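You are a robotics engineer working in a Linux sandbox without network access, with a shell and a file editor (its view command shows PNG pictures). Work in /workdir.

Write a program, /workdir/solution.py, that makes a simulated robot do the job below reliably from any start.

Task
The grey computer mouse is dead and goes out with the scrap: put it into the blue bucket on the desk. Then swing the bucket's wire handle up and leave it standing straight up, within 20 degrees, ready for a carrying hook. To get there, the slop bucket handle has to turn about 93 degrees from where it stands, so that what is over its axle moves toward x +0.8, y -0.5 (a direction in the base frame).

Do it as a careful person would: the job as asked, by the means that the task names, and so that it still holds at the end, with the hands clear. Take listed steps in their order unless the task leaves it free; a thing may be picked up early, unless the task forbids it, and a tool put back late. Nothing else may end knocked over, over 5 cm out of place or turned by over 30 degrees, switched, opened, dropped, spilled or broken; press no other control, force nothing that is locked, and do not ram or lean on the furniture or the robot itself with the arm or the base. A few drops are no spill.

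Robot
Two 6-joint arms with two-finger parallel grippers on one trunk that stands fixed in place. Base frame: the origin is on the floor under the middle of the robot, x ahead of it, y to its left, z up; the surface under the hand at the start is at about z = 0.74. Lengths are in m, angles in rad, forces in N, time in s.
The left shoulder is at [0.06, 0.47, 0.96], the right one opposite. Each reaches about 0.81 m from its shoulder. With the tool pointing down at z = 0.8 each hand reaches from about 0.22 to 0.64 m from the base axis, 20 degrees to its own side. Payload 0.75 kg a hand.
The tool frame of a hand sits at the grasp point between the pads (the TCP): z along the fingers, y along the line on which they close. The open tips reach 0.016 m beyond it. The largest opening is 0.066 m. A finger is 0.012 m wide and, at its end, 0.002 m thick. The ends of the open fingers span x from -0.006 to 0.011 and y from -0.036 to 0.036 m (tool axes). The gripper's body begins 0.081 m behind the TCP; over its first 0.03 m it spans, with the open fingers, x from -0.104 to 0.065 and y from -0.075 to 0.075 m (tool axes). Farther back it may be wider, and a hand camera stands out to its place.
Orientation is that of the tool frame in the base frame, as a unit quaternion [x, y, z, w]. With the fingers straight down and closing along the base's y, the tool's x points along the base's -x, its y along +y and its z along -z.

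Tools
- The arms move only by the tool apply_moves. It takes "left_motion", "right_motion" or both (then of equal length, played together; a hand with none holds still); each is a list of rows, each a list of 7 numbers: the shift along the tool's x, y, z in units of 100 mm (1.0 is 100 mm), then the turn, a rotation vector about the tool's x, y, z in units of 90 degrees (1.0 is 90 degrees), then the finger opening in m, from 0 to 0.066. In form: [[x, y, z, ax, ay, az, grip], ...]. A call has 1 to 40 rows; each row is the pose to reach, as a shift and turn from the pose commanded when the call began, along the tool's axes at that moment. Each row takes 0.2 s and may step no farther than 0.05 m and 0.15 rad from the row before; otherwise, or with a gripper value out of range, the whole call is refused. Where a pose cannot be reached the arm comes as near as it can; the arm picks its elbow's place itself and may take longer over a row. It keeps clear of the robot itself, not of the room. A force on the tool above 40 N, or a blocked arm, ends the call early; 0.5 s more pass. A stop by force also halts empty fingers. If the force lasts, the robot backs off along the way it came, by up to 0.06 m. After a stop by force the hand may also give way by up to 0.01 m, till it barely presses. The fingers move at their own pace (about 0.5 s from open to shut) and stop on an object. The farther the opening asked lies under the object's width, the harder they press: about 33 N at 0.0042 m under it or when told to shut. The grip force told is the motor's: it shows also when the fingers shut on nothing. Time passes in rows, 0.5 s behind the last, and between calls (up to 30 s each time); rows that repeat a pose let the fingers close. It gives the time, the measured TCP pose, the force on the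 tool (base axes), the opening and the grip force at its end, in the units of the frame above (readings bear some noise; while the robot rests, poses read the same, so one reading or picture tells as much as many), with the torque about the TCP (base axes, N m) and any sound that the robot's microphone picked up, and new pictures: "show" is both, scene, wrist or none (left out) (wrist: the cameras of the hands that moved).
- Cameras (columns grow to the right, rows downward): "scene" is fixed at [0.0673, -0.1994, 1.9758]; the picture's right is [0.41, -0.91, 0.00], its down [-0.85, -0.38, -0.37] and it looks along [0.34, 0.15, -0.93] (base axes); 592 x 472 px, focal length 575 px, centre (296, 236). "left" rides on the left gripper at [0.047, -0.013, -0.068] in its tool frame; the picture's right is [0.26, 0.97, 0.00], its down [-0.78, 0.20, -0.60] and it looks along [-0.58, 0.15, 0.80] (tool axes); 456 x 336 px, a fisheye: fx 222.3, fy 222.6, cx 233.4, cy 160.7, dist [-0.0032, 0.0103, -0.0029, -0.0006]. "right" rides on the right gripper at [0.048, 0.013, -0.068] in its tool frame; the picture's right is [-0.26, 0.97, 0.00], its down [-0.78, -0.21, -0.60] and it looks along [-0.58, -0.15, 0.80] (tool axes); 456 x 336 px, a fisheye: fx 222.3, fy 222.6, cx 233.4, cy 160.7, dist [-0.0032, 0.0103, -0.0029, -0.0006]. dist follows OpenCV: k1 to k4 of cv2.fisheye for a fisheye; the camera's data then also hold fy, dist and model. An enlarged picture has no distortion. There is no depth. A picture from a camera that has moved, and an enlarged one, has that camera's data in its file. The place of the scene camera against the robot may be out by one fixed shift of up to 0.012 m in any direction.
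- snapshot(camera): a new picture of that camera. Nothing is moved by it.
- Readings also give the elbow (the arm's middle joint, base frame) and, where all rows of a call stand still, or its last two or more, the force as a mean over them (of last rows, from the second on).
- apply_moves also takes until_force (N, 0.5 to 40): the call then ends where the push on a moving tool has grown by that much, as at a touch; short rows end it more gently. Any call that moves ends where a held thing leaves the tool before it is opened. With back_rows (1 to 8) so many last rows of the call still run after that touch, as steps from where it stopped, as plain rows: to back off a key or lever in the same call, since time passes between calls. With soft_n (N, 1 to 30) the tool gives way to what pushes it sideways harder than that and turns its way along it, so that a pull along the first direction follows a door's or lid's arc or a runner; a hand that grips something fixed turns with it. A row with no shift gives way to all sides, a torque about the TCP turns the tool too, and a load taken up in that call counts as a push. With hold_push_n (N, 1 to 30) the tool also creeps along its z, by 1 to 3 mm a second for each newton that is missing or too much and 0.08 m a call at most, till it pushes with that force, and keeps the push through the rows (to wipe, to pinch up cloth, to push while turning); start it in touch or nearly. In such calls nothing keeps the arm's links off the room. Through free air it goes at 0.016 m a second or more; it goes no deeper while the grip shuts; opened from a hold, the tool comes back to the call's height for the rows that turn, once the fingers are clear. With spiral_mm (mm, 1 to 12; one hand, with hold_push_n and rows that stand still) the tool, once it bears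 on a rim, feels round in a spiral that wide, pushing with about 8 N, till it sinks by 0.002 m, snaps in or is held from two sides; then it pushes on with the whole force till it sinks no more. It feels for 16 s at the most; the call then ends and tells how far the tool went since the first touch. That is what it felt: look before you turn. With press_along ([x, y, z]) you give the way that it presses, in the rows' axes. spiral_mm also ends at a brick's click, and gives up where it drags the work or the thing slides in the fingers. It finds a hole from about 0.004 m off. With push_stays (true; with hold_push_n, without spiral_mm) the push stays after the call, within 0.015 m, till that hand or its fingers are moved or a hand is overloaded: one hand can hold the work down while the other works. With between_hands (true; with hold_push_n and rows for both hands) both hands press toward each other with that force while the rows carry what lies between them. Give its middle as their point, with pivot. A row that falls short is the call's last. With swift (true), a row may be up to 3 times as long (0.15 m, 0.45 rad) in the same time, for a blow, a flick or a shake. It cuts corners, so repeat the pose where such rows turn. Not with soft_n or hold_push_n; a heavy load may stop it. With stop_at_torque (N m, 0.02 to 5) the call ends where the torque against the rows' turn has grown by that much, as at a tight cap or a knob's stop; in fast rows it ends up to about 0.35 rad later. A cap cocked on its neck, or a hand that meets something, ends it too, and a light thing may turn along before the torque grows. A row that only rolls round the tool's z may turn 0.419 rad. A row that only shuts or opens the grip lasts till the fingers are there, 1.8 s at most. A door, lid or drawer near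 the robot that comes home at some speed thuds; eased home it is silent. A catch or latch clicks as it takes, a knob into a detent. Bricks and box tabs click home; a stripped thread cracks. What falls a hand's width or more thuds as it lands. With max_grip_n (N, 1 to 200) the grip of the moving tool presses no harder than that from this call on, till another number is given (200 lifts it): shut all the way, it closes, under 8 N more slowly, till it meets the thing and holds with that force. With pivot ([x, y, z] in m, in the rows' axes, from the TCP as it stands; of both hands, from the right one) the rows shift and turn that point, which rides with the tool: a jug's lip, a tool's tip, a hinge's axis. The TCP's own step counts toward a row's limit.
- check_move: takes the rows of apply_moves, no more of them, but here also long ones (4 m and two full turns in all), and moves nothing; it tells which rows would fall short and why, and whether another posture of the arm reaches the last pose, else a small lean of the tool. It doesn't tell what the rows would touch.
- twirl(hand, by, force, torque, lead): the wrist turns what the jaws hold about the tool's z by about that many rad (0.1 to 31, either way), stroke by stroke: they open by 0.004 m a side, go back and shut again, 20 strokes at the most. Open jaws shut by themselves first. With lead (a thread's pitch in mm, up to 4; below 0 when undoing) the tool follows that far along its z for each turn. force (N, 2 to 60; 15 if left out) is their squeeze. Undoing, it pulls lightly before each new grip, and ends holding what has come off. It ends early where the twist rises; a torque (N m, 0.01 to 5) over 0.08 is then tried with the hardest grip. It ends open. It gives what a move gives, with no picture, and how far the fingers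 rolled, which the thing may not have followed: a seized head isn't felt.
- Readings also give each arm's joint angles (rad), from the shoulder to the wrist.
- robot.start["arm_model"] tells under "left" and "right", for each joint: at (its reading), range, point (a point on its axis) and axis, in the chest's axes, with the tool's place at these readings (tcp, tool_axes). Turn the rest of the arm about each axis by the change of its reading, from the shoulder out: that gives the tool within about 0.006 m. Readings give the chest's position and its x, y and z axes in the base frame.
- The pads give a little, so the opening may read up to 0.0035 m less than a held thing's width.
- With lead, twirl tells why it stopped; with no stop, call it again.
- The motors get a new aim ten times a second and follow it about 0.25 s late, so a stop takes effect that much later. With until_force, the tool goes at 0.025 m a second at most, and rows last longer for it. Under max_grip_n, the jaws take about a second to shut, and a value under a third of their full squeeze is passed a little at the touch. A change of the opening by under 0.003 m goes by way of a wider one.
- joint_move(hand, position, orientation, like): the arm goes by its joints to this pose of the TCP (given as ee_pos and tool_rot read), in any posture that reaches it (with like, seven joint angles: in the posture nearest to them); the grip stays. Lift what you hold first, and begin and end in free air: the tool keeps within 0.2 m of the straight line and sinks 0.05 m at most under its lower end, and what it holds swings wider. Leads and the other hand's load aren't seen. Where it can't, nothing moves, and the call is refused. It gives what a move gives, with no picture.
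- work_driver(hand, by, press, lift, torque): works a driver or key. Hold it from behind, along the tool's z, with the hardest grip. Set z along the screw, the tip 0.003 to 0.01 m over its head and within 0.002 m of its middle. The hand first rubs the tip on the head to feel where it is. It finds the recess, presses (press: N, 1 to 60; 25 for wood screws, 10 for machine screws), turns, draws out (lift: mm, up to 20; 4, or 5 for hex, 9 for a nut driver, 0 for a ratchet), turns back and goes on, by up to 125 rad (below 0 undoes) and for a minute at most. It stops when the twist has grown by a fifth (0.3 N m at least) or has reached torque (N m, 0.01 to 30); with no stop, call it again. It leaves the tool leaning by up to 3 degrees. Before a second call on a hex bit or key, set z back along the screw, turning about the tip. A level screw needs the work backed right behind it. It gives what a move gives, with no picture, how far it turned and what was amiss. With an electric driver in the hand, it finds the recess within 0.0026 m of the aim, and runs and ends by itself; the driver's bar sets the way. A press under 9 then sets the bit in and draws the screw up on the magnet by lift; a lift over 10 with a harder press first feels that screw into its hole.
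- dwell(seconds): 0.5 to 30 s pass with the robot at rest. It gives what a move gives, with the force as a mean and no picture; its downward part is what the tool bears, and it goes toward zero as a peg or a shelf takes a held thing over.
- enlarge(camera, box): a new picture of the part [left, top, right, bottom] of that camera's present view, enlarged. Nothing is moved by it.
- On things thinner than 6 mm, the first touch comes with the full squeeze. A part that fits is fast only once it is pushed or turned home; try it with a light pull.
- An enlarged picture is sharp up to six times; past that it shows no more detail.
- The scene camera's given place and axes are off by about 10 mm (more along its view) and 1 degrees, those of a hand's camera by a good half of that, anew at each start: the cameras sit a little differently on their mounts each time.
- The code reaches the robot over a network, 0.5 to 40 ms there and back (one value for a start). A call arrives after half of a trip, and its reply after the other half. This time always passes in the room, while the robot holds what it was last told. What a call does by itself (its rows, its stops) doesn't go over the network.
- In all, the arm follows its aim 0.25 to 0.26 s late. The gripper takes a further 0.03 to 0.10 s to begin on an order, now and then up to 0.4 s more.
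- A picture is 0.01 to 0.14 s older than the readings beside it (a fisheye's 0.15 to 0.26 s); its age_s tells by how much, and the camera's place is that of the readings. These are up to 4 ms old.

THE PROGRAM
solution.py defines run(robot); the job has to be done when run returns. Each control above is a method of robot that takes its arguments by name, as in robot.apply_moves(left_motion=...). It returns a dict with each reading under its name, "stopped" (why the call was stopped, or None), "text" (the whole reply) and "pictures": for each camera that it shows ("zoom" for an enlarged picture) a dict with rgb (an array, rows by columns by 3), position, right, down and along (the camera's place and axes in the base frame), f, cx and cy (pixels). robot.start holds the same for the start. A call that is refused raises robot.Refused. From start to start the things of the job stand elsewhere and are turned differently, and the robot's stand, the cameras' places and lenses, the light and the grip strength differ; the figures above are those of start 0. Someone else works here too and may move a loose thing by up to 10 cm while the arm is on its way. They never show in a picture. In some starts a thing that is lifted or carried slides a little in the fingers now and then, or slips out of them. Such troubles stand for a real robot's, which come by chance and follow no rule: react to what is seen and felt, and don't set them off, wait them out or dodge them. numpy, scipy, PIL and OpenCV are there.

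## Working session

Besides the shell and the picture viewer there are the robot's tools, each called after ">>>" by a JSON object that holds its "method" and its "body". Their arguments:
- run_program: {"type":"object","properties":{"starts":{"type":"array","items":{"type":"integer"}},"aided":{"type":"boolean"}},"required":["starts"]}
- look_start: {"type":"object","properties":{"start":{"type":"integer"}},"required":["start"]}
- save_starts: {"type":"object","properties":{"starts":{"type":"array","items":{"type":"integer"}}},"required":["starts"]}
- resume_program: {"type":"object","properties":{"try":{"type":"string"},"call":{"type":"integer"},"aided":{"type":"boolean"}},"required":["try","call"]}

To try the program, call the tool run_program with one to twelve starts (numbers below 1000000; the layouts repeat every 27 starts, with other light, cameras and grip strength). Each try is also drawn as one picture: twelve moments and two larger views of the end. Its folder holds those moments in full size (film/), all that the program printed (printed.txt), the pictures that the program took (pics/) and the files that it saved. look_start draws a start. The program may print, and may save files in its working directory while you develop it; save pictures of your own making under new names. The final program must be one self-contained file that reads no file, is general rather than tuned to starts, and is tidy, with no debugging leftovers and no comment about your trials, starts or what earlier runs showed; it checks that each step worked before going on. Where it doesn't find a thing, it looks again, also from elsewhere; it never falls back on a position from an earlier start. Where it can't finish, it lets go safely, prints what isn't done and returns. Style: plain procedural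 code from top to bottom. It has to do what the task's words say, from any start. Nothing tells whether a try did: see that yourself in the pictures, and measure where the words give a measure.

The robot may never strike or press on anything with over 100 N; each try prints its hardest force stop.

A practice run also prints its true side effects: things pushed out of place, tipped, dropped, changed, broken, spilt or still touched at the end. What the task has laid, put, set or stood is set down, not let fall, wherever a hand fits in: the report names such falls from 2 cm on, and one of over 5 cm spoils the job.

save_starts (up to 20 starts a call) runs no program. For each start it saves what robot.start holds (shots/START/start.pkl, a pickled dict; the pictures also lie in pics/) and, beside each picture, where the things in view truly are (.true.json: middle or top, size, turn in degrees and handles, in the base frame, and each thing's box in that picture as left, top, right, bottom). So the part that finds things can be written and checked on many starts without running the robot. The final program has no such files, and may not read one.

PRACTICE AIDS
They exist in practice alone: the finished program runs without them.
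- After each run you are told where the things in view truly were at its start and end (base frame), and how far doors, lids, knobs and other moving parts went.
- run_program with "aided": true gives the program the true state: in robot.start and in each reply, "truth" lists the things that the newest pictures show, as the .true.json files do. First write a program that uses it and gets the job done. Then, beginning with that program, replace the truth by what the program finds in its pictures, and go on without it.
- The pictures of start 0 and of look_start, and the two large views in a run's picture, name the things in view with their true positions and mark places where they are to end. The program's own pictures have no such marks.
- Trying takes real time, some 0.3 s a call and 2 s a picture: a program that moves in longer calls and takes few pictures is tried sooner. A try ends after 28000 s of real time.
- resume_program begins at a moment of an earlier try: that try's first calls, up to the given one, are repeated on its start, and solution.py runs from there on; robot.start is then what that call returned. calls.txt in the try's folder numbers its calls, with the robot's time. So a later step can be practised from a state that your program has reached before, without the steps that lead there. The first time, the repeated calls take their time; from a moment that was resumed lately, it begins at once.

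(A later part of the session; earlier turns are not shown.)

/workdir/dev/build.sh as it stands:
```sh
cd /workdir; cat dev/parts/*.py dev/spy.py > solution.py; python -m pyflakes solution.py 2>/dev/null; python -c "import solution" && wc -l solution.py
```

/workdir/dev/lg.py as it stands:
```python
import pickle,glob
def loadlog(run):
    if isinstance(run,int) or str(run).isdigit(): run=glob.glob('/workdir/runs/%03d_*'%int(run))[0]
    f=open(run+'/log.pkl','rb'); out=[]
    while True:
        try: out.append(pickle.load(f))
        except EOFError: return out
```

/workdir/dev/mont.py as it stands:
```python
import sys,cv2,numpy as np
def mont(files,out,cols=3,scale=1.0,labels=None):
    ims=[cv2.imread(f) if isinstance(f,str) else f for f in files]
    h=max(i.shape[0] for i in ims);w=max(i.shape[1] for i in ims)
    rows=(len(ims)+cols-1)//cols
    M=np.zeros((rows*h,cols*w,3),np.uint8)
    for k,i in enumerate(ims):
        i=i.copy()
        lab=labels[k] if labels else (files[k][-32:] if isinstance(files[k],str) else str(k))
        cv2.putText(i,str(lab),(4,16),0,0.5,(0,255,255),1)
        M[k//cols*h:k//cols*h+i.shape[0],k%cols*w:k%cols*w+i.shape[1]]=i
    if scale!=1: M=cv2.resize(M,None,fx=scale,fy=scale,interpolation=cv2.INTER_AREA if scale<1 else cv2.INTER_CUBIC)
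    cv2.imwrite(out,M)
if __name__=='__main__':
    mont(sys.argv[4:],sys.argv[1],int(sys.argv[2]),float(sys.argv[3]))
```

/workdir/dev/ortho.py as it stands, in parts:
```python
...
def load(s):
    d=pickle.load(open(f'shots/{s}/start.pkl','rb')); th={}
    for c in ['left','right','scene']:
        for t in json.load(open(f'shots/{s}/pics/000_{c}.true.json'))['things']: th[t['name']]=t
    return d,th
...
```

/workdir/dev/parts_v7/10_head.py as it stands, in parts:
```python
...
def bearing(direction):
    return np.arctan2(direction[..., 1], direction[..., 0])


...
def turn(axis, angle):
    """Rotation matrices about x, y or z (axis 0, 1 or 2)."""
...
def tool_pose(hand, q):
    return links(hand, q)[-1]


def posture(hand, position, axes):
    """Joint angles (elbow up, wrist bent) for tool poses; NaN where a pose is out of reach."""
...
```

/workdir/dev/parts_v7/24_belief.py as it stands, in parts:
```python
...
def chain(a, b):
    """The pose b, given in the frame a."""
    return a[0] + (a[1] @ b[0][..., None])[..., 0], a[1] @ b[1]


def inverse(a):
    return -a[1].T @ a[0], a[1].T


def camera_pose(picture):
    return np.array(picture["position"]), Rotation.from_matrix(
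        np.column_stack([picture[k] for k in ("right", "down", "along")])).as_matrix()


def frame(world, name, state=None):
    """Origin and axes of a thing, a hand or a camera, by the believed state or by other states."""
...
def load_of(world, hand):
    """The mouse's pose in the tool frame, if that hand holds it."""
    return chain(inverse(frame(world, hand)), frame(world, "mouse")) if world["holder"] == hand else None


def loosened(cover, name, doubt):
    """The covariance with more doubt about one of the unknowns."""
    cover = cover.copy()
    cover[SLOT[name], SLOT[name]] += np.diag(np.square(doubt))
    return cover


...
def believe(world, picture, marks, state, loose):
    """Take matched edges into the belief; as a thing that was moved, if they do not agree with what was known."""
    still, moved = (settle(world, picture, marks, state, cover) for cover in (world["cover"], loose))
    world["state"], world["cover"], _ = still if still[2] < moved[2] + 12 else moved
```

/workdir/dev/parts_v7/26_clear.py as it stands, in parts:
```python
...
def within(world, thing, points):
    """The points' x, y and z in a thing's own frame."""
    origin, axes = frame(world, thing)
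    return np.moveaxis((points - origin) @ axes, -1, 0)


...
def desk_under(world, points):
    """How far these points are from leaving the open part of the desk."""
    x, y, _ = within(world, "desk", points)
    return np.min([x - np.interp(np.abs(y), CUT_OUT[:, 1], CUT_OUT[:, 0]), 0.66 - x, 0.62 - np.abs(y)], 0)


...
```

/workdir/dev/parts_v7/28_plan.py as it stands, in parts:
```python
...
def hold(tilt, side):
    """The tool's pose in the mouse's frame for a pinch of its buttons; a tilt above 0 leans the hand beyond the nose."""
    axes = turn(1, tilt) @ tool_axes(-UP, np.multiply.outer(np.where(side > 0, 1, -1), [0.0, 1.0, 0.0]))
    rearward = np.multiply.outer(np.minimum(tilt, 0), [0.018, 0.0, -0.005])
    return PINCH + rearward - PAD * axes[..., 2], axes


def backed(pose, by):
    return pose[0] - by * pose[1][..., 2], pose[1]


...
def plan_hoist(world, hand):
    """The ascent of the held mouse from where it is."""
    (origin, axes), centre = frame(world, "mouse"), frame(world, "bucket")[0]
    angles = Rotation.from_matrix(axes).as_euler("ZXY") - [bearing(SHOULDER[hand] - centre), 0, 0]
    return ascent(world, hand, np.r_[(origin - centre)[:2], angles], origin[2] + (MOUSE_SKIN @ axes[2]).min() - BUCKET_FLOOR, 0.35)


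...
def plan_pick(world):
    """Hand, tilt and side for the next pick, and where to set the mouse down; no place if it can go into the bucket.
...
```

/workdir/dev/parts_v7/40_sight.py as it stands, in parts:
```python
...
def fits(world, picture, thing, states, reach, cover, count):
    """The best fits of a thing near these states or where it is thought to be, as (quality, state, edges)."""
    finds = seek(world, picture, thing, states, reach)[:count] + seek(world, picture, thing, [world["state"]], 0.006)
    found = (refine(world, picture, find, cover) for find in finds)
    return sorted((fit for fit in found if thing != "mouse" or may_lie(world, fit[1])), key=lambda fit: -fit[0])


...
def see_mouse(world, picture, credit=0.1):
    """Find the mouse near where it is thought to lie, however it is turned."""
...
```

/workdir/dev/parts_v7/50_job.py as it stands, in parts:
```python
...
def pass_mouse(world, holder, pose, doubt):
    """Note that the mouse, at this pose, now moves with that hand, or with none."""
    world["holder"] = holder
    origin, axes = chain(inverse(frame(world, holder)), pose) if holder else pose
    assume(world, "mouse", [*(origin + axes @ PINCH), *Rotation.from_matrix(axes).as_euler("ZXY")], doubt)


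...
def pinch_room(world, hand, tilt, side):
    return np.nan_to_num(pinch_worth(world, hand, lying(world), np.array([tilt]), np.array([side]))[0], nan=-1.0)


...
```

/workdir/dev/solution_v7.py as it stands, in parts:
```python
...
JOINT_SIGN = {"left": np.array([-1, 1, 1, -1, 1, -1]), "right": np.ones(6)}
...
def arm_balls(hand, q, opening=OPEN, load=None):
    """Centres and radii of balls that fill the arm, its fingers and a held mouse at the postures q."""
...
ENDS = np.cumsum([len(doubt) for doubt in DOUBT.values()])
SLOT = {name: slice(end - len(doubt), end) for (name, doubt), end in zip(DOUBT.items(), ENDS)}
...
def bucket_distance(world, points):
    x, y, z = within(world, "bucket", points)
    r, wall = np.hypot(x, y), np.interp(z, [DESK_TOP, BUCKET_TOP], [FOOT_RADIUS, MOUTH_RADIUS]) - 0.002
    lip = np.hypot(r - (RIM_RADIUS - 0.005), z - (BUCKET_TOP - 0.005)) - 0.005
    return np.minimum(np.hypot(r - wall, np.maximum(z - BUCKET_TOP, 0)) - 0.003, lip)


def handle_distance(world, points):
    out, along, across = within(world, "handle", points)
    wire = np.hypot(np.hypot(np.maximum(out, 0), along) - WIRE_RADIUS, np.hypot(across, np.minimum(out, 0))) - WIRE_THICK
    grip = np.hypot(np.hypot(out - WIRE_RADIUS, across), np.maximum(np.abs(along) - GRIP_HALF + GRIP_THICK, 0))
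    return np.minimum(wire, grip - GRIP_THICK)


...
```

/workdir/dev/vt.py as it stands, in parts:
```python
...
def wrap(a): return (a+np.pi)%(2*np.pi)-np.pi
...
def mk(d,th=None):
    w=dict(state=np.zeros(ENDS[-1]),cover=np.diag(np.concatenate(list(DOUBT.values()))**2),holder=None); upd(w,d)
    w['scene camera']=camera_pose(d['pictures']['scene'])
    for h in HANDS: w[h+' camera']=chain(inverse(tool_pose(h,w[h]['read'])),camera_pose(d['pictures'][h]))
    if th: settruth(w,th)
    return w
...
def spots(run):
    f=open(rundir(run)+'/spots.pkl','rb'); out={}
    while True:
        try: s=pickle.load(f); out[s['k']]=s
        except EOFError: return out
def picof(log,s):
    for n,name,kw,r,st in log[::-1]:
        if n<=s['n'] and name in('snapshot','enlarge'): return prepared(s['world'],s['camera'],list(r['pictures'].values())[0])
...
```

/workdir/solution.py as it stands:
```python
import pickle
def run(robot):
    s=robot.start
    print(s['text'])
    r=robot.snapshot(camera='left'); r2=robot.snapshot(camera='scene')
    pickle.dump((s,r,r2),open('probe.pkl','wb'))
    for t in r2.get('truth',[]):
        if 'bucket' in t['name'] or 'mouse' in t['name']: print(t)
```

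```bash
cd /workdir && cp dev/solution_v7.py solution.py && cat dev/vt.py && python - <<'E'
import pickle,numpy as np,sys
import solution as S
from PIL import Image
np.set_printoptions(precision=3,suppress=True,linewidth=200)
ims=[]
for run in ('030','031'):
    s,r,r2=pickle.load(open(f'runs/{run}_start239/probe.pkl','rb'))
    q=np.delete(s['left_joint angles'],2)*S.JOINT_SIGN['left']
    w={'state':np.zeros(S.ENDS[-1])}
    w['state'][S.SLOT['bucket']]=[.477,.099,np.radians(-136-90)]; w['state'][S.SLOT['handle']]=np.radians(-3)
    P,R=S.arm_balls('left',q)
    db=S.bucket_distance(w,P)-R; dh=S.handle_distance(w,P)-R
    for i in np.argsort(np.minimum(db,dh))[:6]: print(run,i,S.LINK_ENDS,P[i],R[i],db[i],dh[i])
    ims+= [Image.fromarray(r['pictures']['left']['rgb']).resize((640,472)),Image.fromarray(r2['pictures']['scene']['rgb']).crop((220,190,460,380)).resize((596,472),Image.BICUBIC)]
im=Image.new('RGB',(1236,944))
for k,p in enumerate(ims): im.paste(p,(k%2*640,k//2*472))
im.save('dev/m1.png')
E
```

```text
import sys,time,pickle; sys.path.insert(0,'/workdir/dev')
from ortho import load
from mont import mont
from lg import loadlog
from scipy.optimize import least_squares
for f in ('10_head','20_room','22_looks','24_belief','26_clear','28_plan'): exec(open(f'/workdir/dev/parts/{f}.py').read())
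np.set_printoptions(precision=4,suppress=True,linewidth=220)
def wrap(a): return (a+np.pi)%(2*np.pi)-np.pi
def upd(w,r):
    if 'left_ee_pos' not in r: return
    for h in HANDS: w.setdefault(h,{}).update(read=np.delete(np.array(r[h+'_joint angles']),2)*JOINT_SIGN[h],width=r[h+'_grip_width'])
def mk(d,th=None):
    w=dict(state=np.zeros(ENDS[-1]),cover=np.diag(np.concatenate(list(DOUBT.values()))**2),holder=None); upd(w,d)
    w['scene camera']=camera_pose(d['pictures']['scene'])
    for h in HANDS: w[h+' camera']=chain(inverse(tool_pose(h,w[h]['read'])),camera_pose(d['pictures'][h]))
    if th: settruth(w,th)
    return w
def truthvals(th):
    b=th['slop bucket']; m=th['grey mouse']; a=np.radians(m['yaw']+90)
    return {'desk':np.array(th['grey headphones']['centre'][:2])-[0.52,-0.685],'bucket':np.r_[b['centre'][:2],np.radians(b['yaw']-90)],'handle':[np.radians(90-th['slop bucket handle']['now'])],
     'mouse':np.r_[np.r_[m['centre'][:2],m['foot_top_z'][0]]+turn(2,a)@(PINCH+[0,0.0045,0]),a,0,0]}
def settruth(w,th):
    for k,v in truthvals(th).items(): w['state'][SLOT[k]]=v
def draw(pic,edgesl,size=440,pad=25,box=None,mask=False):
    at=np.vstack([e['at'] for e in edgesl]); c=(at.max(0)+at.min(0))/2; h=(at.max(0)-at.min(0)).max()/2+pad
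    if box: c,h=np.array(box[:2]),box[2]
    s=size/2/h; src=np.ascontiguousarray(pic['rgb'][...,::-1]); src=(255*(src/255)**0.7).astype(np.uint8)
    if mask: src[~pic['clear'],2]=120
    im=cv2.warpAffine(src,np.array([[s,0,size/2-s*c[0]],[0,s,size/2-s*c[1]]]),(size,size),flags=cv2.INTER_CUBIC)
    for e in edgesl:
        ok=e['weight']*np.exp(-0.25*(e['off']/e['blur'])**2) if 'off' in e else np.ones(len(e['at']))
        for p,o in zip((e['at']-c)*s+size/2,ok): cv2.circle(im,(int(round(p[0])),int(round(p[1]))),1,(0,255,0) if o>0.4 else (0,0,255),-1)
    return im
import glob
for f in ('30_motion','40_sight','50_job'): exec(open(f'/workdir/dev/parts/{f}.py').read())
def rundir(run): return glob.glob('/workdir/runs/%03d_start%s'%(int(str(run).split('.')[0]),(str(run).split('.')+['*'])[1]))[0]
def spots(run):
    f=open(rundir(run)+'/spots.pkl','rb'); out={}
    while True:
        try: s=pickle.load(f); out[s['k']]=s
        except EOFError: return out
def picof(log,s):
    for n,name,kw,r,st in log[::-1]:
        if n<=s['n'] and name in('snapshot','enlarge'): return prepared(s['world'],s['camera'],list(r['pictures'].values())[0])
def show(run,ks,out='dev/m1.png',cols=4,full=False,mask=False):
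    S=spots(run); L=loadlog(rundir(run)); ims=[];lab=[]
    for k in ks:
        s=S[k]; pic=picof(L,s); h,w=pic['rgb'].shape[:2]; e=[f[2] for f in s['found'][:1] if len(f[2]['at'])]
        ims.append(draw(pic,e or [dict(at=np.zeros((1,2)))],box=(w/2,h/2,w/2) if full or not e else None,mask=mask)); lab.append('s%d %s %s'%(k,s['thing'],['%.2f'%f[0] for f in s['found'][:1]]))
    mont(ims,out,cols,1,lab)
def show2(items,out='dev/m1.png',cols=4,full=False,mask=False,dots=True):
    ims=[];lab=[]
    for run,ks in items:
        S=spots(run); L=loadlog(rundir(run))
        for k in ks:
            s=S[k]; pic=picof(L,s); h,w=pic['rgb'].shape[:2]; e=[f[2] for f in s['found'][:1] if len(f[2]['at'])]
            ims.append(draw(pic,e or [dict(at=np.zeros((1,2)))],box=(w/2,h/2,w/2) if full or not e else None,mask=mask)); lab.append('%s s%d %s %s'%(run,k,s['thing'],['%.2f'%f[0] for f in s['found'][:1]]))
    mont(ims,out,cols,1,lab)
030 26 [ 5 11 17 20 33] [ 0.381 -0.008  0.93 ] 0.022 -0.004220132314224721 0.031625691326582835
030 34 [ 5 11 17 20 33] [ 0.414 -0.034  0.918] 0.017 0.005585473673637476 0.06607958337071346
030 35 [ 5 11 17 20 33] [ 0.4   -0.031  0.902] 0.017 0.010947608401118431 0.0733039033848118
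030 33 [ 5 11 17 20 33] [ 0.424 -0.041  0.89 ] 0.013 0.015553251114968874 0.09965155089256825
030 30 [ 5 11 17 20 33] [ 0.417 -0.067  1.007] 0.021 0.017440317989083732 0.05873331527011093
030 32 [ 5 11 17 20 33] [ 0.397 -0.062  0.998] 0.021 0.019619387808133274 0.04305898629726421
031 33 [ 5 11 17 20 33] [ 0.405 -0.056  1.039] 0.013 0.03524932008199858 0.06758445249482775
031 35 [ 5 11 17 20 33] [ 0.382 -0.041  1.046] 0.017 0.03557367179627136 0.05402661558526471
031 37 [ 5 11 17 20 33] [ 0.419 -0.068  1.026] 0.009 0.03574810948068152 0.07915441130284867
031 36 [ 5 11 17 20 33] [ 0.429 -0.077  1.015] 0.005 0.04058588937007073 0.09179262629391544
031 26 [ 5 11 17 20 33] [ 0.363 -0.013  1.07 ] 0.022 0.04568127271222542 0.06197636977735151
031 34 [ 5 11 17 20 33] [ 0.393 -0.044  1.064] 0.017 0.047831174538836965 0.0724747325421409
```

View /workdir/dev/m1.png

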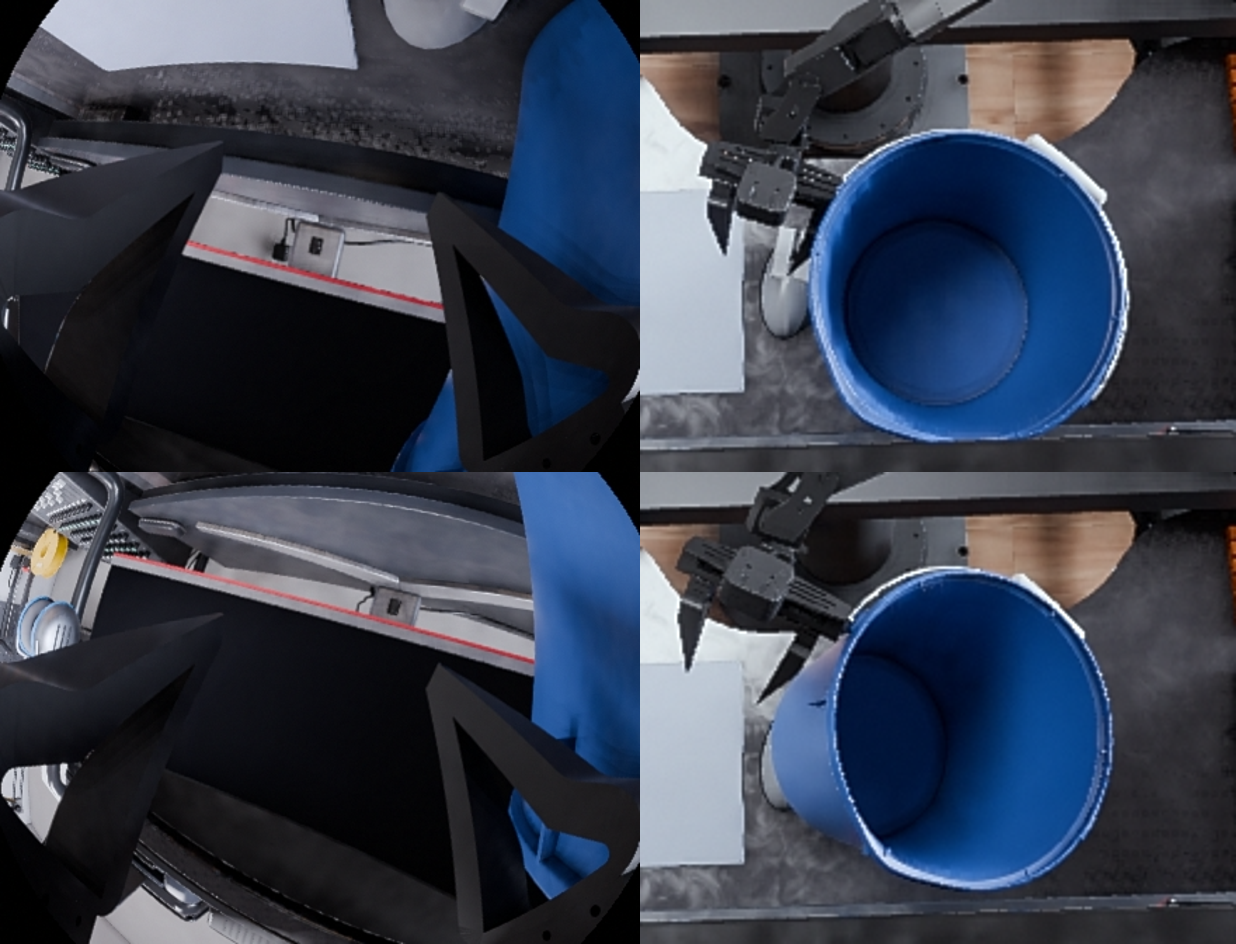

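```bash
cd /workdir && cat dev/t9.py dev/t11.py dev/ed.py dev/sm.sh
```

```text
# offline: transfer place and hoist on each layout
exec(open('dev/vt.py').read())
np.set_printoptions(precision=0)
for s in eval(sys.argv[1]):
    d,th=load(s); w=mk(d,th)
    for h in HANDS: w[h]['read']=PARKED[h]
    hand,tilt,side,place=plan_pick(w); r1=pinch_room(w,hand,tilt,side)
    if place: pass_mouse(w,None,place,DOUBT['mouse']); hand,tilt,side,p2=plan_pick(w)
    r2=pinch_room(w,hand,tilt,side); m=lying(w); p,a=chain(m,hold(tilt,side)); w[hand]['read']=posture(hand,p,a); pass_mouse(w,hand,m,DOUBT['mouse'])
    w[hand]['read']=posture(hand,p+.02*UP,a); gap,path=plan_hoist(w,hand); g2,e=plan_entry(w,hand,-PRESS)
    w[hand]['read']=path[-1]; rt=next(((mg,r) for mg in (.04,.025,.012) for r in [route(w,hand,e[0],mg)] if r is not None),None)
    print(s,'room %.3f %.3f tilt %d yaw %d y %.2f'%(r1,r2,np.degrees(tilt),np.degrees(bearing(m[1][:,0])),m[0][1]),p2 is None,'gap %.3f entry %.3f'%(gap,g2),1000*desk_under(w,tool_pose(hand,path[::3])[0]),rt and (rt[0],len(rt[1]),int(1000*desk_under(w,tool_pose(hand,rt[1])[0]).min())),'q2 %.2f %.2f'%(path[:,2].min(),e[:,2].min()),flush=True)
# offline: plans with the bucket displaced by the other person: t11.py SEED N
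exec(open('dev/vt.py').read())
np.set_printoptions(precision=3); rng=np.random.default_rng(int(sys.argv[1])); k=0
while k<int(sys.argv[2]):
    s=int(rng.integers(27)); d,th=load(s); w=mk(d,th); w['handle side']=0
    for h in HANDS: w[h]['read']=PARKED[h]
    sh=rng.uniform(.05,.1)*heading(rng.uniform(-np.pi,np.pi)); sh[2]=rng.uniform(-.25,.25)
    w['state'][SLOT['bucket']]+=sh; c=frame(w,'bucket')[0]
    if desk_under(w,c)<.09 or min(furniture_distance(w,c+ring(r,r,z)).min() for r,z in((.105,.75),(.115,.83),(.15,.99)))<=0: continue
    k+=1
    hand,tilt,side,place=plan_pick(w); r1=pinch_room(w,hand,tilt,side); p2=None
    if place: pass_mouse(w,None,place,DOUBT['mouse']); hand,tilt,side,p2=plan_pick(w)
    r2=pinch_room(w,hand,tilt,side); b,lh,lo,hi=plan_lift(w)
    m=lying(w); p,a=chain(m,hold(tilt,side)); w[hand]['read']=posture(hand,p,a); pass_mouse(w,hand,m,DOUBT['mouse'])
    gs=[plan_entry(w,hand,bt)[0] for bt in(-PRESS,.01,.025)]
    bad=min(r1,r2)<0 or p2 is not None or gs[0]<0 or b<-.02
    print('BAD' if bad else 'ok',s,c[:2],'d %.2f'%np.linalg.norm((c-SHOULDER[hand])[:2]),'dir',int(np.degrees(wrap(w['state'][SLOT['bucket']][2]))),hand[0],'room %.3f %.3f'%(r1,r2),p2 is None,'entry',np.array(gs),'lift %.3f'%b,lh[0],int(np.degrees(lo[0])),flush=True)
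def sub(f,a,b):
    import glob
    f=glob.glob('/workdir/dev/parts/%s*'%f)[0]
    s=open(f).read(); assert s.count(a)==1,(f,s.count(a),a); open(f,'w').write(s.replace(a,b))
#!/bin/bash
# summary of runs: bash dev/sm.sh 016
cd /workdir/runs; for d in $1*; do echo "== $d $(tail -1 $d/calls.txt | cut -d' ' -f1-3) | $(tail -2 $d/printed.txt | tr '\n' ' ' | cut -c1-200)"; grep -E '!!|\?\?|plan_pick|plan_lift|plan_look|plan_shove' $d/trace.txt | sed -E 's/; the commanded pose.*//; s/\(the readings.*//; s/ +/ /g' | cut -c1-${W:-170}; done
```

```bash
cd /workdir && cat > dev/t17.py <<'E'
exec(open('/workdir/dev/vt.py').read())
def oh(world, points):
    x, y, z = within(world, "bucket", points)
    out, up = np.hypot(x, y) - SPOUT_RADIUS, z - BUCKET_TOP
    return np.where(up > 0, np.hypot(np.maximum(out, 0), up), out)
def gp(w,h,q,load=None):
    P,R=arm_balls(h,q,OPEN,load); return (bucket_distance(w,P)-R).min(-1),(oh(w,P)-R).min(-1)
for s in range(int(sys.argv[1]),27,2):
    d,th=load(s); w=mk(d,th)
    for h in HANDS: w[h]['read']=PARKED[h].copy()
    hand,tilt,side,place=plan_pick(w)
    if place:
        w['state'][SLOT['mouse']]=np.r_[place[0]+place[1]@PINCH,bearing(place[1][:,0]),0,0]
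        hand,tilt,side,p2=plan_pick(w)
        if p2: print(s,'again'); continue
    pose=chain(frame(w,'mouse'),hold(tilt,side)); q=posture(hand,*pose); room=pinch_room(w,hand,tilt,side)
    m=frame(w,'mouse')
    p,a=backed(pose,0.01); w[hand]['read']=q; pass_mouse(w,hand,frame(w,'mouse'),[.003]*6); w[hand]['read']=posture(hand,p+0.02*UP,a)
    g,path=plan_hoist(w,hand); b,o=gp(w,hand,path,load_of(w,hand))
    print(s,hand,'bucket',frame(w,'bucket')[0][:2],'mouse',m[0][:2].round(3),'tilt %d room %.3f'%(np.degrees(tilt),room),'pick gaps %.3f %.3f'%gp(w,hand,q),'hoist %.3f'%g,'b %.3f'%b.min(),'oh',(o[::3]*1000).astype(int),'inland %.3f'%desk_under(w,tool_pose(hand,path)[0]).min(),flush=True)
E
export OMP_NUM_THREADS=1 OPENBLAS_NUM_THREADS=1; (python dev/t17.py 0 > /tmp/a.txt & python dev/t17.py 1 > /tmp/b.txt; wait); cat /tmp/a.txt /tmp/b.txt | sort -n
```

```text
0 left bucket [0.457 0.096] mouse [ 0.406 -0.127] tilt 40 room 0.026 pick gaps 0.035 0.001 hoist 0.023 b 0.024 oh [ 3  0  9 20 17 42] inland 0.064
1 left bucket [0.477 0.128] mouse [ 0.402 -0.118] tilt 40 room 0.033 pick gaps 0.038 0.004 hoist 0.024 b 0.025 oh [ 4  3 19 14 31 57] inland 0.067
2 left bucket [0.46  0.124] mouse [ 0.359 -0.187] tilt 40 room 0.027 pick gaps 0.050 0.031 hoist 0.034 b 0.037 oh [30 27 52 48 69 97] inland 0.089
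3 left bucket [0.465 0.178] mouse [ 0.409 -0.128] tilt 36 room 0.032 pick gaps 0.049 0.033 hoist 0.033 b 0.033 oh [29 35 28 27 42 59] inland 0.093
4 left bucket [0.462 0.189] mouse [ 0.408 -0.12 ] tilt 35 room 0.033 pick gaps 0.051 0.037 hoist 0.037 b 0.041 oh [34 40 36 30 43 54] inland 0.088
5 left bucket [0.422 0.085] mouse [ 0.359 -0.166] tilt 34 room 0.026 pick gaps 0.035 0.002 hoist 0.024 b 0.024 oh [ 1  0  8 16 32 55] inland 0.066
6 left bucket [0.468 0.095] mouse [ 0.401 -0.161] tilt 39 room 0.026 pick gaps 0.037 0.003 hoist 0.025 b 0.025 oh [ 2  0 19 17 19 55] inland 0.074
7 left bucket [0.435 0.165] mouse [ 0.421 -0.132] tilt 40 room 0.029 pick gaps 0.043 0.020 hoist 0.025 b 0.025 oh [17 16  9 15 30 51] inland 0.087
8 left bucket [0.483 0.277] mouse [ 0.391 -0.058] tilt 11 room 0.034 pick gaps 0.079 0.070 hoist 0.058 b 0.058 oh [71 83 81 60 59 53] inland 0.105
9 left bucket [0.433 0.125] mouse [ 0.394 -0.129] tilt 40 room 0.030 pick gaps 0.035 0.001 hoist 0.025 b 0.027 oh [ 0  3 30 24 28 59] inland 0.073
10 left bucket [0.444 0.285] mouse [ 0.422 -0.074] tilt 21 room 0.034 pick gaps 0.056 0.046 hoist 0.053 b 0.053 oh [45 50 81 72 68 82] inland 0.101
11 left bucket [0.463 0.089] mouse [ 0.398 -0.142] tilt 40 room 0.026 pick gaps 0.037 0.003 hoist 0.022 b 0.024 oh [ 4  1  9 22 23 52] inland 0.058
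12 left bucket [0.413 0.466] mouse [0.462 0.036] tilt -28 room 0.034 pick gaps 0.117 0.108 hoist 0.039 b 0.126 oh [115 126 131 137 143 151] inland 0.125
13 left bucket [0.461 0.122] mouse [ 0.4   -0.118] tilt 40 room 0.032 pick gaps 0.036 0.003 hoist 0.024 b 0.024 oh [ 3  2  6 15 30 55] inland 0.062
14 left bucket [0.441 0.266] mouse [ 0.389 -0.056] tilt 10 room 0.034 pick gaps 0.050 0.041 hoist 0.054 b 0.054 oh [43 60 74 60 72 70] inland 0.101
15 left bucket [0.443 0.152] mouse [ 0.413 -0.105] tilt 40 room 0.033 pick gaps 0.036 0.002 hoist 0.026 b 0.026 oh [ 2  3 24 20 36 54] inland 0.080
16 left bucket [0.474 0.119] mouse [ 0.411 -0.126] tilt 40 room 0.031 pick gaps 0.035 0.002 hoist 0.025 b 0.025 oh [ 1  2 18 18 30 59] inland 0.075
17 left bucket [0.474 0.104] mouse [ 0.419 -0.148] tilt 40 room 0.025 pick gaps 0.035 0.002 hoist 0.023 b 0.024 oh [ 1  1 15 14 28 55] inland 0.082
18 left bucket [0.46  0.085] mouse [ 0.399 -0.159] tilt 40 room 0.024 pick gaps 0.034 0.000 hoist 0.023 b 0.024 oh [ 0  0 21 32 33 43] inland 0.062
19 left bucket [0.419 0.119] mouse [ 0.363 -0.166] tilt 39 room 0.029 pick gaps 0.047 0.017 hoist 0.028 b 0.028 oh [14 17 21 22 53 74] inland 0.070
20 left bucket [0.465 0.134] mouse [ 0.407 -0.116] tilt 40 room 0.033 pick gaps 0.036 0.002 hoist 0.025 b 0.025 oh [ 2  1 33 21 31 51] inland 0.080
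21 left bucket [0.438 0.107] mouse [ 0.404 -0.191] tilt 44 room 0.014 pick gaps 0.039 0.015 hoist 0.022 b 0.024 oh [11  8  5 14 35 50] inland 0.093
22 left bucket [0.444 0.073] mouse [ 0.385 -0.178] tilt 40 room 0.021 pick gaps 0.035 0.001 hoist 0.024 b 0.024 oh [ 0  0  5 16 20 43] inland 0.050
23 left bucket [0.477 0.099] mouse [ 0.408 -0.131] tilt 40 room 0.029 pick gaps 0.035 0.001 hoist 0.024 b 0.024 oh [ 2  0  7 15 30 55] inland 0.071
24 left bucket [0.483 0.268] mouse [ 0.349 -0.111] tilt 19 room 0.034 pick gaps 0.121 0.112 hoist 0.067 b 0.121 oh [111 122 139 141 151 164] inland 0.117
25 left bucket [0.459 0.029] mouse [ 0.364 -0.199] tilt 43 room 0.016 pick gaps 0.029 -0.006 hoist 0.022 b 0.024 oh [-5 -1  8 20 27 42] inland 0.036
26 left bucket [0.432 0.297] mouse [ 0.356 -0.083] tilt 16 room 0.034 pick gaps 0.068 0.059 hoist 0.070 b 0.070 oh [ 59  74 102 131 140 151] inland 0.102
```

```bash
cd /workdir && cat > dev/t18.py <<'E'
# belief error of the bucket relative to the mouse at the last pick, and what a close wrist fit makes of it
exec(open('/workdir/dev/vt.py').read())
np.set_printoptions(precision=0)
for d in sorted(glob.glob('runs/02[4-7]_*'))[int(sys.argv[1])::2]:
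    run=d[5:8].lstrip('0')+'.'+d.split('start')[1]; S=spots(run); L=loadlog(d)
    ks=[k for k,s in S.items() if s['camera']=='left' and s['thing']=='mouse' and s['world']['holder']=='left']
    if not ks: continue
    s=S[ks[0]-1]; w=s['world']; th=s['truth']
    if s['camera']!='left': continue
    def err(w):
        o,a=frame(w,'mouse'); m=o+a@[0,-0.0045,0.019]; dy=wrap(bearing(a[:,0])-np.radians(th['grey mouse']['yaw']+90))
        return 1000*((turn(2,-dy)@(frame(w,'bucket')[0]-m))[:2]-(np.array(th['slop bucket']['centre'])-th['grey mouse']['centre'])[:2]),np.degrees(dy)
    out=[run,*err(w)]
    for k in (ks[0]-3,ks[0]-1):
        s=S[k]; w=pickle.loads(pickle.dumps(s['world'])); pic=picof(L,s)
        if s['camera']!='left': continue
        see_mouse(w,pic); e0=err(w)[0]
        loose=loosened(w['cover'],'bucket',[.006,.006,0]); f=fits(w,pic,'bucket',[w['state']],0.025,loose,3)
        if f and f[0][0]>0: believe(w,pic,[f[0][2]],f[0][1],loose); out+=['|',e0,'q %.2f n %d/%d'%(f[0][0],len(f[0][2]['at']),f[0][2]['whole']),err(w)[0]]
        else: out+=['| none']
    print(*[('%.1f'%o if isinstance(o,float) else o) for o in out],flush=True)
E
export OMP_NUM_THREADS=1 OPENBLAS_NUM_THREADS=1; (python dev/t18.py 0 > /tmp/a.txt & python dev/t18.py 1 > /tmp/b.txt; wait); cat /tmp/a.txt /tmp/b.txt | sort -n
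```

```text
24.54 [-3. -1.] -0.7 | [-2. -2.] q 0.43 n 35/147 [ 3. -4.] | [-4. -0.] q 0.03 n 14/138 [-5. -1.]
24.55 [-2. -3.] -0.6 | [-1. -3.] q 0.25 n 20/148 [-1. -4.] | none
24.56 [ 6. -6.] -0.1 | [ 4. -5.] q 0.27 n 22/150 [-1. -5.] | none
24.57 [-4. -3.] -0.3 | none | none
24.58 [ 21. -11.] 1.6 | none | none
24.59 [-1. -3.] 0.2 | [-0. -3.] q 0.26 n 20/148 [-0. -6.] | none
24.60 [ 1. -2.] -0.7 | [ 2. -2.] q 0.30 n 22/142 [ 4. -4.] | none
24.61 [  4. -14.] -0.2 | [  6. -14.] q 0.12 n 20/150 [-1. -8.] | none
24.63 [-8. -1.] -1.4 | [-7. -1.] q 0.26 n 20/145 [-5. -5.] | none
24.64 [ 0. -7.] -0.5 | none | none
24.65 [-1.  5.] -0.6 | [-1.  4.] q 0.31 n 22/140 [ 4. -4.] | [-2.  5.] q 0.12 n 13/146 [ 3. -2.]
24.66 [6. 4.] 0.8 | none | none
25.62 [ 9. -6.] 1.0 | none | none
25.67 [-8. -2.] -0.4 | [-9. -2.] q 0.24 n 19/147 [ 1. -4.] | none
25.68 [ 0. -1.] -0.1 | [ 0. -1.] q 0.28 n 21/146 [ 3. -4.] | none
25.69 [-1. -8.] 0.2 | [-0. -8.] q 0.25 n 19/149 [-1. -6.] | none
25.71 [-2.  2.] -1.1 | [-2.  2.] q 0.33 n 25/140 [ 4. -4.] | none
25.72 [-10.  -1.] -0.6 | [-9. -0.] q 0.19 n 18/146 [-8. -5.] | none
25.73 [-5. -6.] -0.1 | [-4. -6.] q 0.21 n 16/146 [-3. -5.] | none
25.74 [ 2. -5.] -0.1 | [ 2. -5.] q 0.22 n 20/145 [-3. -5.] | none
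25.75 [ 1. -1.] 0.1 | [ 1. -1.] q 0.29 n 22/148 [ 1. -2.] | none
25.76 [ 1. -2.] 0.0 | [ 1. -1.] q 0.24 n 18/145 [ 1. -4.] | none
25.77 [-6. -3.] -0.2 | [-6. -3.] q 0.29 n 23/151 [-4. -5.] | [-7. -3.] q 0.09 n 14/146 [-8. -5.]
25.80 [-2. -2.] -0.6 | none | none
26.69 [-5. -7.] -0.7 | [-3. -7.] q 0.23 n 18/149 [-4. -6.] | none
26.70 [-4.  4.] -0.3 | [-3.  4.] q 0.25 n 18/141 [ 1. -2.] | none
26.72 [-11.  -5.] -1.1 | [-13.  -4.] q 0.21 n 19/150 [-10.  -4.] | none
26.78 [-2.  1.] -0.5 | none | none
26.79 [ 3. -5.] 0.5 | [ 4. -5.] q 0.27 n 20/142 [ 3. -5.] | none
26.81 [-3.  1.] -1.3 | [-2. -1.] q 0.27 n 21/149 [ 3. -2.] | none
26.82 [ 2. -1.] 0.5 | [ 2. -1.] q 0.28 n 22/147 [ 2. -2.] | none
26.84 [-5. -4.] -0.3 | none | none
26.87 [-2.  1.] -0.2 | [-3.  0.] q 0.26 n 20/147 [-2.  1.] | none
26.88 [-4. -1.] -0.4 | none | none
26.89 [ 5. -3.] -0.7 | none | none
26.93 [-3.  1.] -0.8 | none | none
27.107 [ 1. -5.] 0.0 | none | none
27.115 [-5. -0.] -0.2 | none | none
27.116 [ 5. -6.] 0.6 | none | none
27.122 [ 2. -5.] -0.3 | none | none
27.134 [-1. -6.] -0.4 | none | none
27.142 [-10.   0.] -1.3 | none | none
27.143 [-9.  7.] -0.5 | none | none
27.149 [ 3. -3.] 0.1 | none | none
```

```bash
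cd /workdir && cat > dev/t19.py <<'E'
exec(open('/workdir/dev/vt.py').read())
import json
def oh(world, points):
    x, y, z = within(world, "bucket", points)
    out, up = np.hypot(x, y) - SPOUT_RADIUS, z - BUCKET_TOP
    return np.where(up > 0, np.hypot(np.maximum(out, 0), up), out)
def gp(w,h,q,load=None):
    P,R=arm_balls(h,q,OPEN,load); return ((bucket_distance(w,P)-R).min(-1)*1000).astype(int),((oh(w,P)-R).min(-1)*1000).astype(int)
d,th=load(23); w=mk(d,th)
for h in HANDS: w[h]['read']=PARKED[h].copy()
j0=json.load(open('runs/029_start239/pics/000_left.json')); print(j0)
for n in ['129_left','132_left','136_left','140_left','143_left']:
    j=json.load(open('runs/029_start239/pics/'+n+'.json')); pose=chain(camera_pose(j),inverse(w['left camera'])); q=posture('left',*pose)
    print(n,pose[0],pose[1][:,2],pose[1][:,1],q,gp(w,'left',q))
for yaw in (165,172,180):
  for xy in ([.44,-.065],[.43,-.07]):
    w=mk(d,th)
    for h in HANDS: w[h]['read']=PARKED[h].copy()
    pass_mouse(w,None,(np.r_[xy,.74],turn(2,np.radians(yaw))),DOUBT['mouse'])
    hand,tilt,side,place=plan_pick(w); print(yaw,xy,hand,np.degrees(tilt),side,place and place[0],pinch_room(w,hand,tilt,side))
    if place: continue
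    pose=chain(frame(w,'mouse'),hold(tilt,side)); q=posture(hand,*pose)
    p,a=backed(pose,0.01); w[hand]['read']=q; pass_mouse(w,hand,frame(w,'mouse'),[.003]*6); w[hand]['read']=posture(hand,p+0.02*UP,a)
    g,path=plan_hoist(w,hand); print('  ',g,*gp(w,hand,path,load_of(w,hand)))
E
python dev/t19.py
```

```text
{'position': [0.2531, 0.4574, 1.2266], 'right': [-0.2586, 0.966, 0.0038], 'down': [0.7788, 0.2061, 0.5925], 'along': [0.5716, 0.1562, -0.8056], 'f': 222.3, 'cx': 233.4, 'cy': 160.7, 'fy': 222.6, 'dist': [-0.0032, 0.0103, -0.0029, -0.0006], 'model': 'fisheye', 'age_s': 0.218}
129_left [ 0.3353 -0.0681  0.8265] [ 0.6164 -0.1608 -0.7709] [0.2559 0.9667 0.0029] [-1.2786  0.8315  1.2161  0.7958  0.8654 -1.4818] (np.int64(56), np.int64(27))
132_left [ 0.3772 -0.0449  0.7905] [ 0.6429 -0.0712 -0.7627] [0.2202 0.9708 0.095 ] [-1.2101  0.9247  1.1706  0.8433  0.8815 -1.455 ] (np.int64(18), np.int64(-14))
136_left [ 0.4022 -0.0467  0.7631] [ 0.6225 -0.0927 -0.7771] [0.213  0.9755 0.0542] [-1.1585  1.005   1.0979  0.8175  0.8197 -1.4346] (np.int64(3), np.int64(-32))
140_left [ 0.3955 -0.0431  0.7909] [ 0.621  -0.0926 -0.7783] [0.2088 0.9766 0.0505] [-1.1668  0.9276  1.1513  0.7995  0.8416 -1.4218] (np.int64(2), np.int64(-30))
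143_left [ 0.4316 -0.089   0.8746] [ 0.7229 -0.2428 -0.6469] [ 0.2832  0.9581 -0.0431] [-1.1521  0.9112  0.9745  0.8896  0.8083 -1.3761] (np.int64(-3), np.int64(-26))
165 [0.44, -0.065] left 48.70141258611997 -0.9636301420476645 None 0.007227552950408099
   0.012451142642730065 [12 30 24 24 24 24 24 28 28 25 25 25 31 36 46 53] [-21  -5  -5  -2   0   2   3   9  15  15  15  16  22  32  39  52]
165 [0.43, -0.07] left 47.476085754471825 -0.7529925973017563 None 0.017155871365029985
   0.02242699279167737 [22 26 24 25 24 25 26 26 24 25 27 29 39 46 53 56] [-12  -4  -3   0   0   3   5   8  12  16  17  21  33  39  44  51]
172 [0.44, -0.065] left 47.476085754471825 -0.7529925973017563 None 0.01352024498676192
   0.019153337795984274 [19 26 24 23 25 24 24 30 30 25 25 27 36 42 50 57] [-20  -7  -5  -2   0   2   4  11  16  16  14  19  26  36  43  52]
172 [0.43, -0.07] left 42.81413100628744 -0.7095099544470933 None 0.021360719284612705
   0.023238701224077833 [25 25 24 24 24 24 23 30 31 25 26 24 27 37 41 50] [-14  -5  -4   0   0   3   2  11  17  15  16  17  20  28  35  49]
180 [0.44, -0.065] left 42.26574001035893 -0.15549170977324608 None 0.015408977115935737
   0.017486125758008498 [17 21 26 24 24 24 25 30 27 25 25 26 27 37 44 52] [-22 -11  -2  -1   0   2   5  12  14  16  15  20  20  29  38  50]
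180 [0.43, -0.07] left 39.31382140514154 -1.0 None 0.01775579552777018
   0.02411318151543458 [24 27 24 24 24 24 26 30 29 24 27 24 31 37 44 51] [-15  -8  -4   0   1   2   6  11  15  14  16  18  23  30  37  50]
```

```bash
cd /workdir && bash dev/build.sh
```

```text
1736 solution.py
```

>>> {"method": "run_program", "body": {"starts": [239], "aided": true}}

```text
start 239: the program ran to its end; ended at 374 s after 246 calls; force stops 0; side effects: none; picture: runs/032_start239/film.png
truly, at the start (base frame, m): grey mouse middle [0.51, -0.377, 0.762], turned -118.0 degrees; slop bucket middle [0.477, 0.099, 0.872], turned -136.0 degrees; slop bucket handle middle [0.385, 0.194, 0.978], turned to 93.0 degrees (shut 93.0, open -93.0); grey headphones middle [0.52, -0.635, 1.121], turned -90.0 degrees; computer music button middle [0.376, 0.519, 0.788], slid to -0.0 (shut 0.0, open 0.003); computer backup button middle [0.376, 0.561, 0.788], slid to -0.0 (shut 0.0, open 0.003); white memory card middle [0.29, 0.46, 0.759], turned -90.0 degrees; black memory card middle [0.25, 0.46, 0.759], turned -90.0 degrees; red memory card middle [0.23, 0.46, 0.759], turned -90.0 degrees; blue memory card middle [0.21, 0.46, 0.759], turned -90.0 degrees; memory card rack middle [0.25, 0.46, 0.747], turned -90.0 degrees; computer power button middle [0.376, 0.645, 0.788], slid to -0.0 (shut 0.0, open 0.003); computer middle [0.45, 0.56, 0.785], turned -90.0 degrees
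truly, at the end (base frame, m): grey mouse middle [0.498, 0.113, 0.763], turned 128.0 degrees; slop bucket middle [0.479, 0.096, 0.872], turned -136.0 degrees; slop bucket handle middle [0.475, 0.1, 1.118], turned to 2.3 degrees (shut 93.0, open -93.0); grey headphones middle [0.52, -0.635, 1.121], turned -90.0 degrees; microphone middle [0.396, -0.67, 1.338], turned to 0.0 degrees (shut 0.0, open 80.0); red memory card middle [0.23, 0.46, 0.759], turned -90.0 degrees; black memory card middle [0.25, 0.46, 0.759], turned -90.0 degrees; white memory card middle [0.29, 0.46, 0.759], turned -90.0 degrees; memory card rack middle [0.25, 0.46, 0.747], turned -90.0 degrees; mouse mat middle [0.443, -0.275, 0.741], turned -180.0 degrees; computer middle [0.45, 0.56, 0.785], turned -90.0 degrees
truly, parts that move: slop bucket handle turns from 93 (shut) to -93 (open) degrees: 93 at the start, 2.3 to 93 on the way, 2.3 at the end; computer music button slides from 0 (shut) to 3 (open) mm: -0 at the start, -0 to -0 on the way, -0 at the end; computer backup button slides from 0 (shut) to 3 (open) mm: -0 at the start, -0 to -0 on the way, -0 at the end; computer power button slides from 0 (shut) to 3 (open) mm: -0 at the start, -0 to -0 on the way, -0 at the end; curved monitor power switch turns from 0 (shut) to 24 (open) degrees: 24 at the start, 24 to 24 on the way, 24 at the end; microphone turns from 0 (shut) to 80 (open) degrees: 0 at the start, 0 to 0 on the way, 0 at the end
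The mouse has slipped from the fingers.
The mouse has slipped from the fingers.
The mouse has slipped from the fingers.
The mouse lies in the bucket and the handle stands upright.
```

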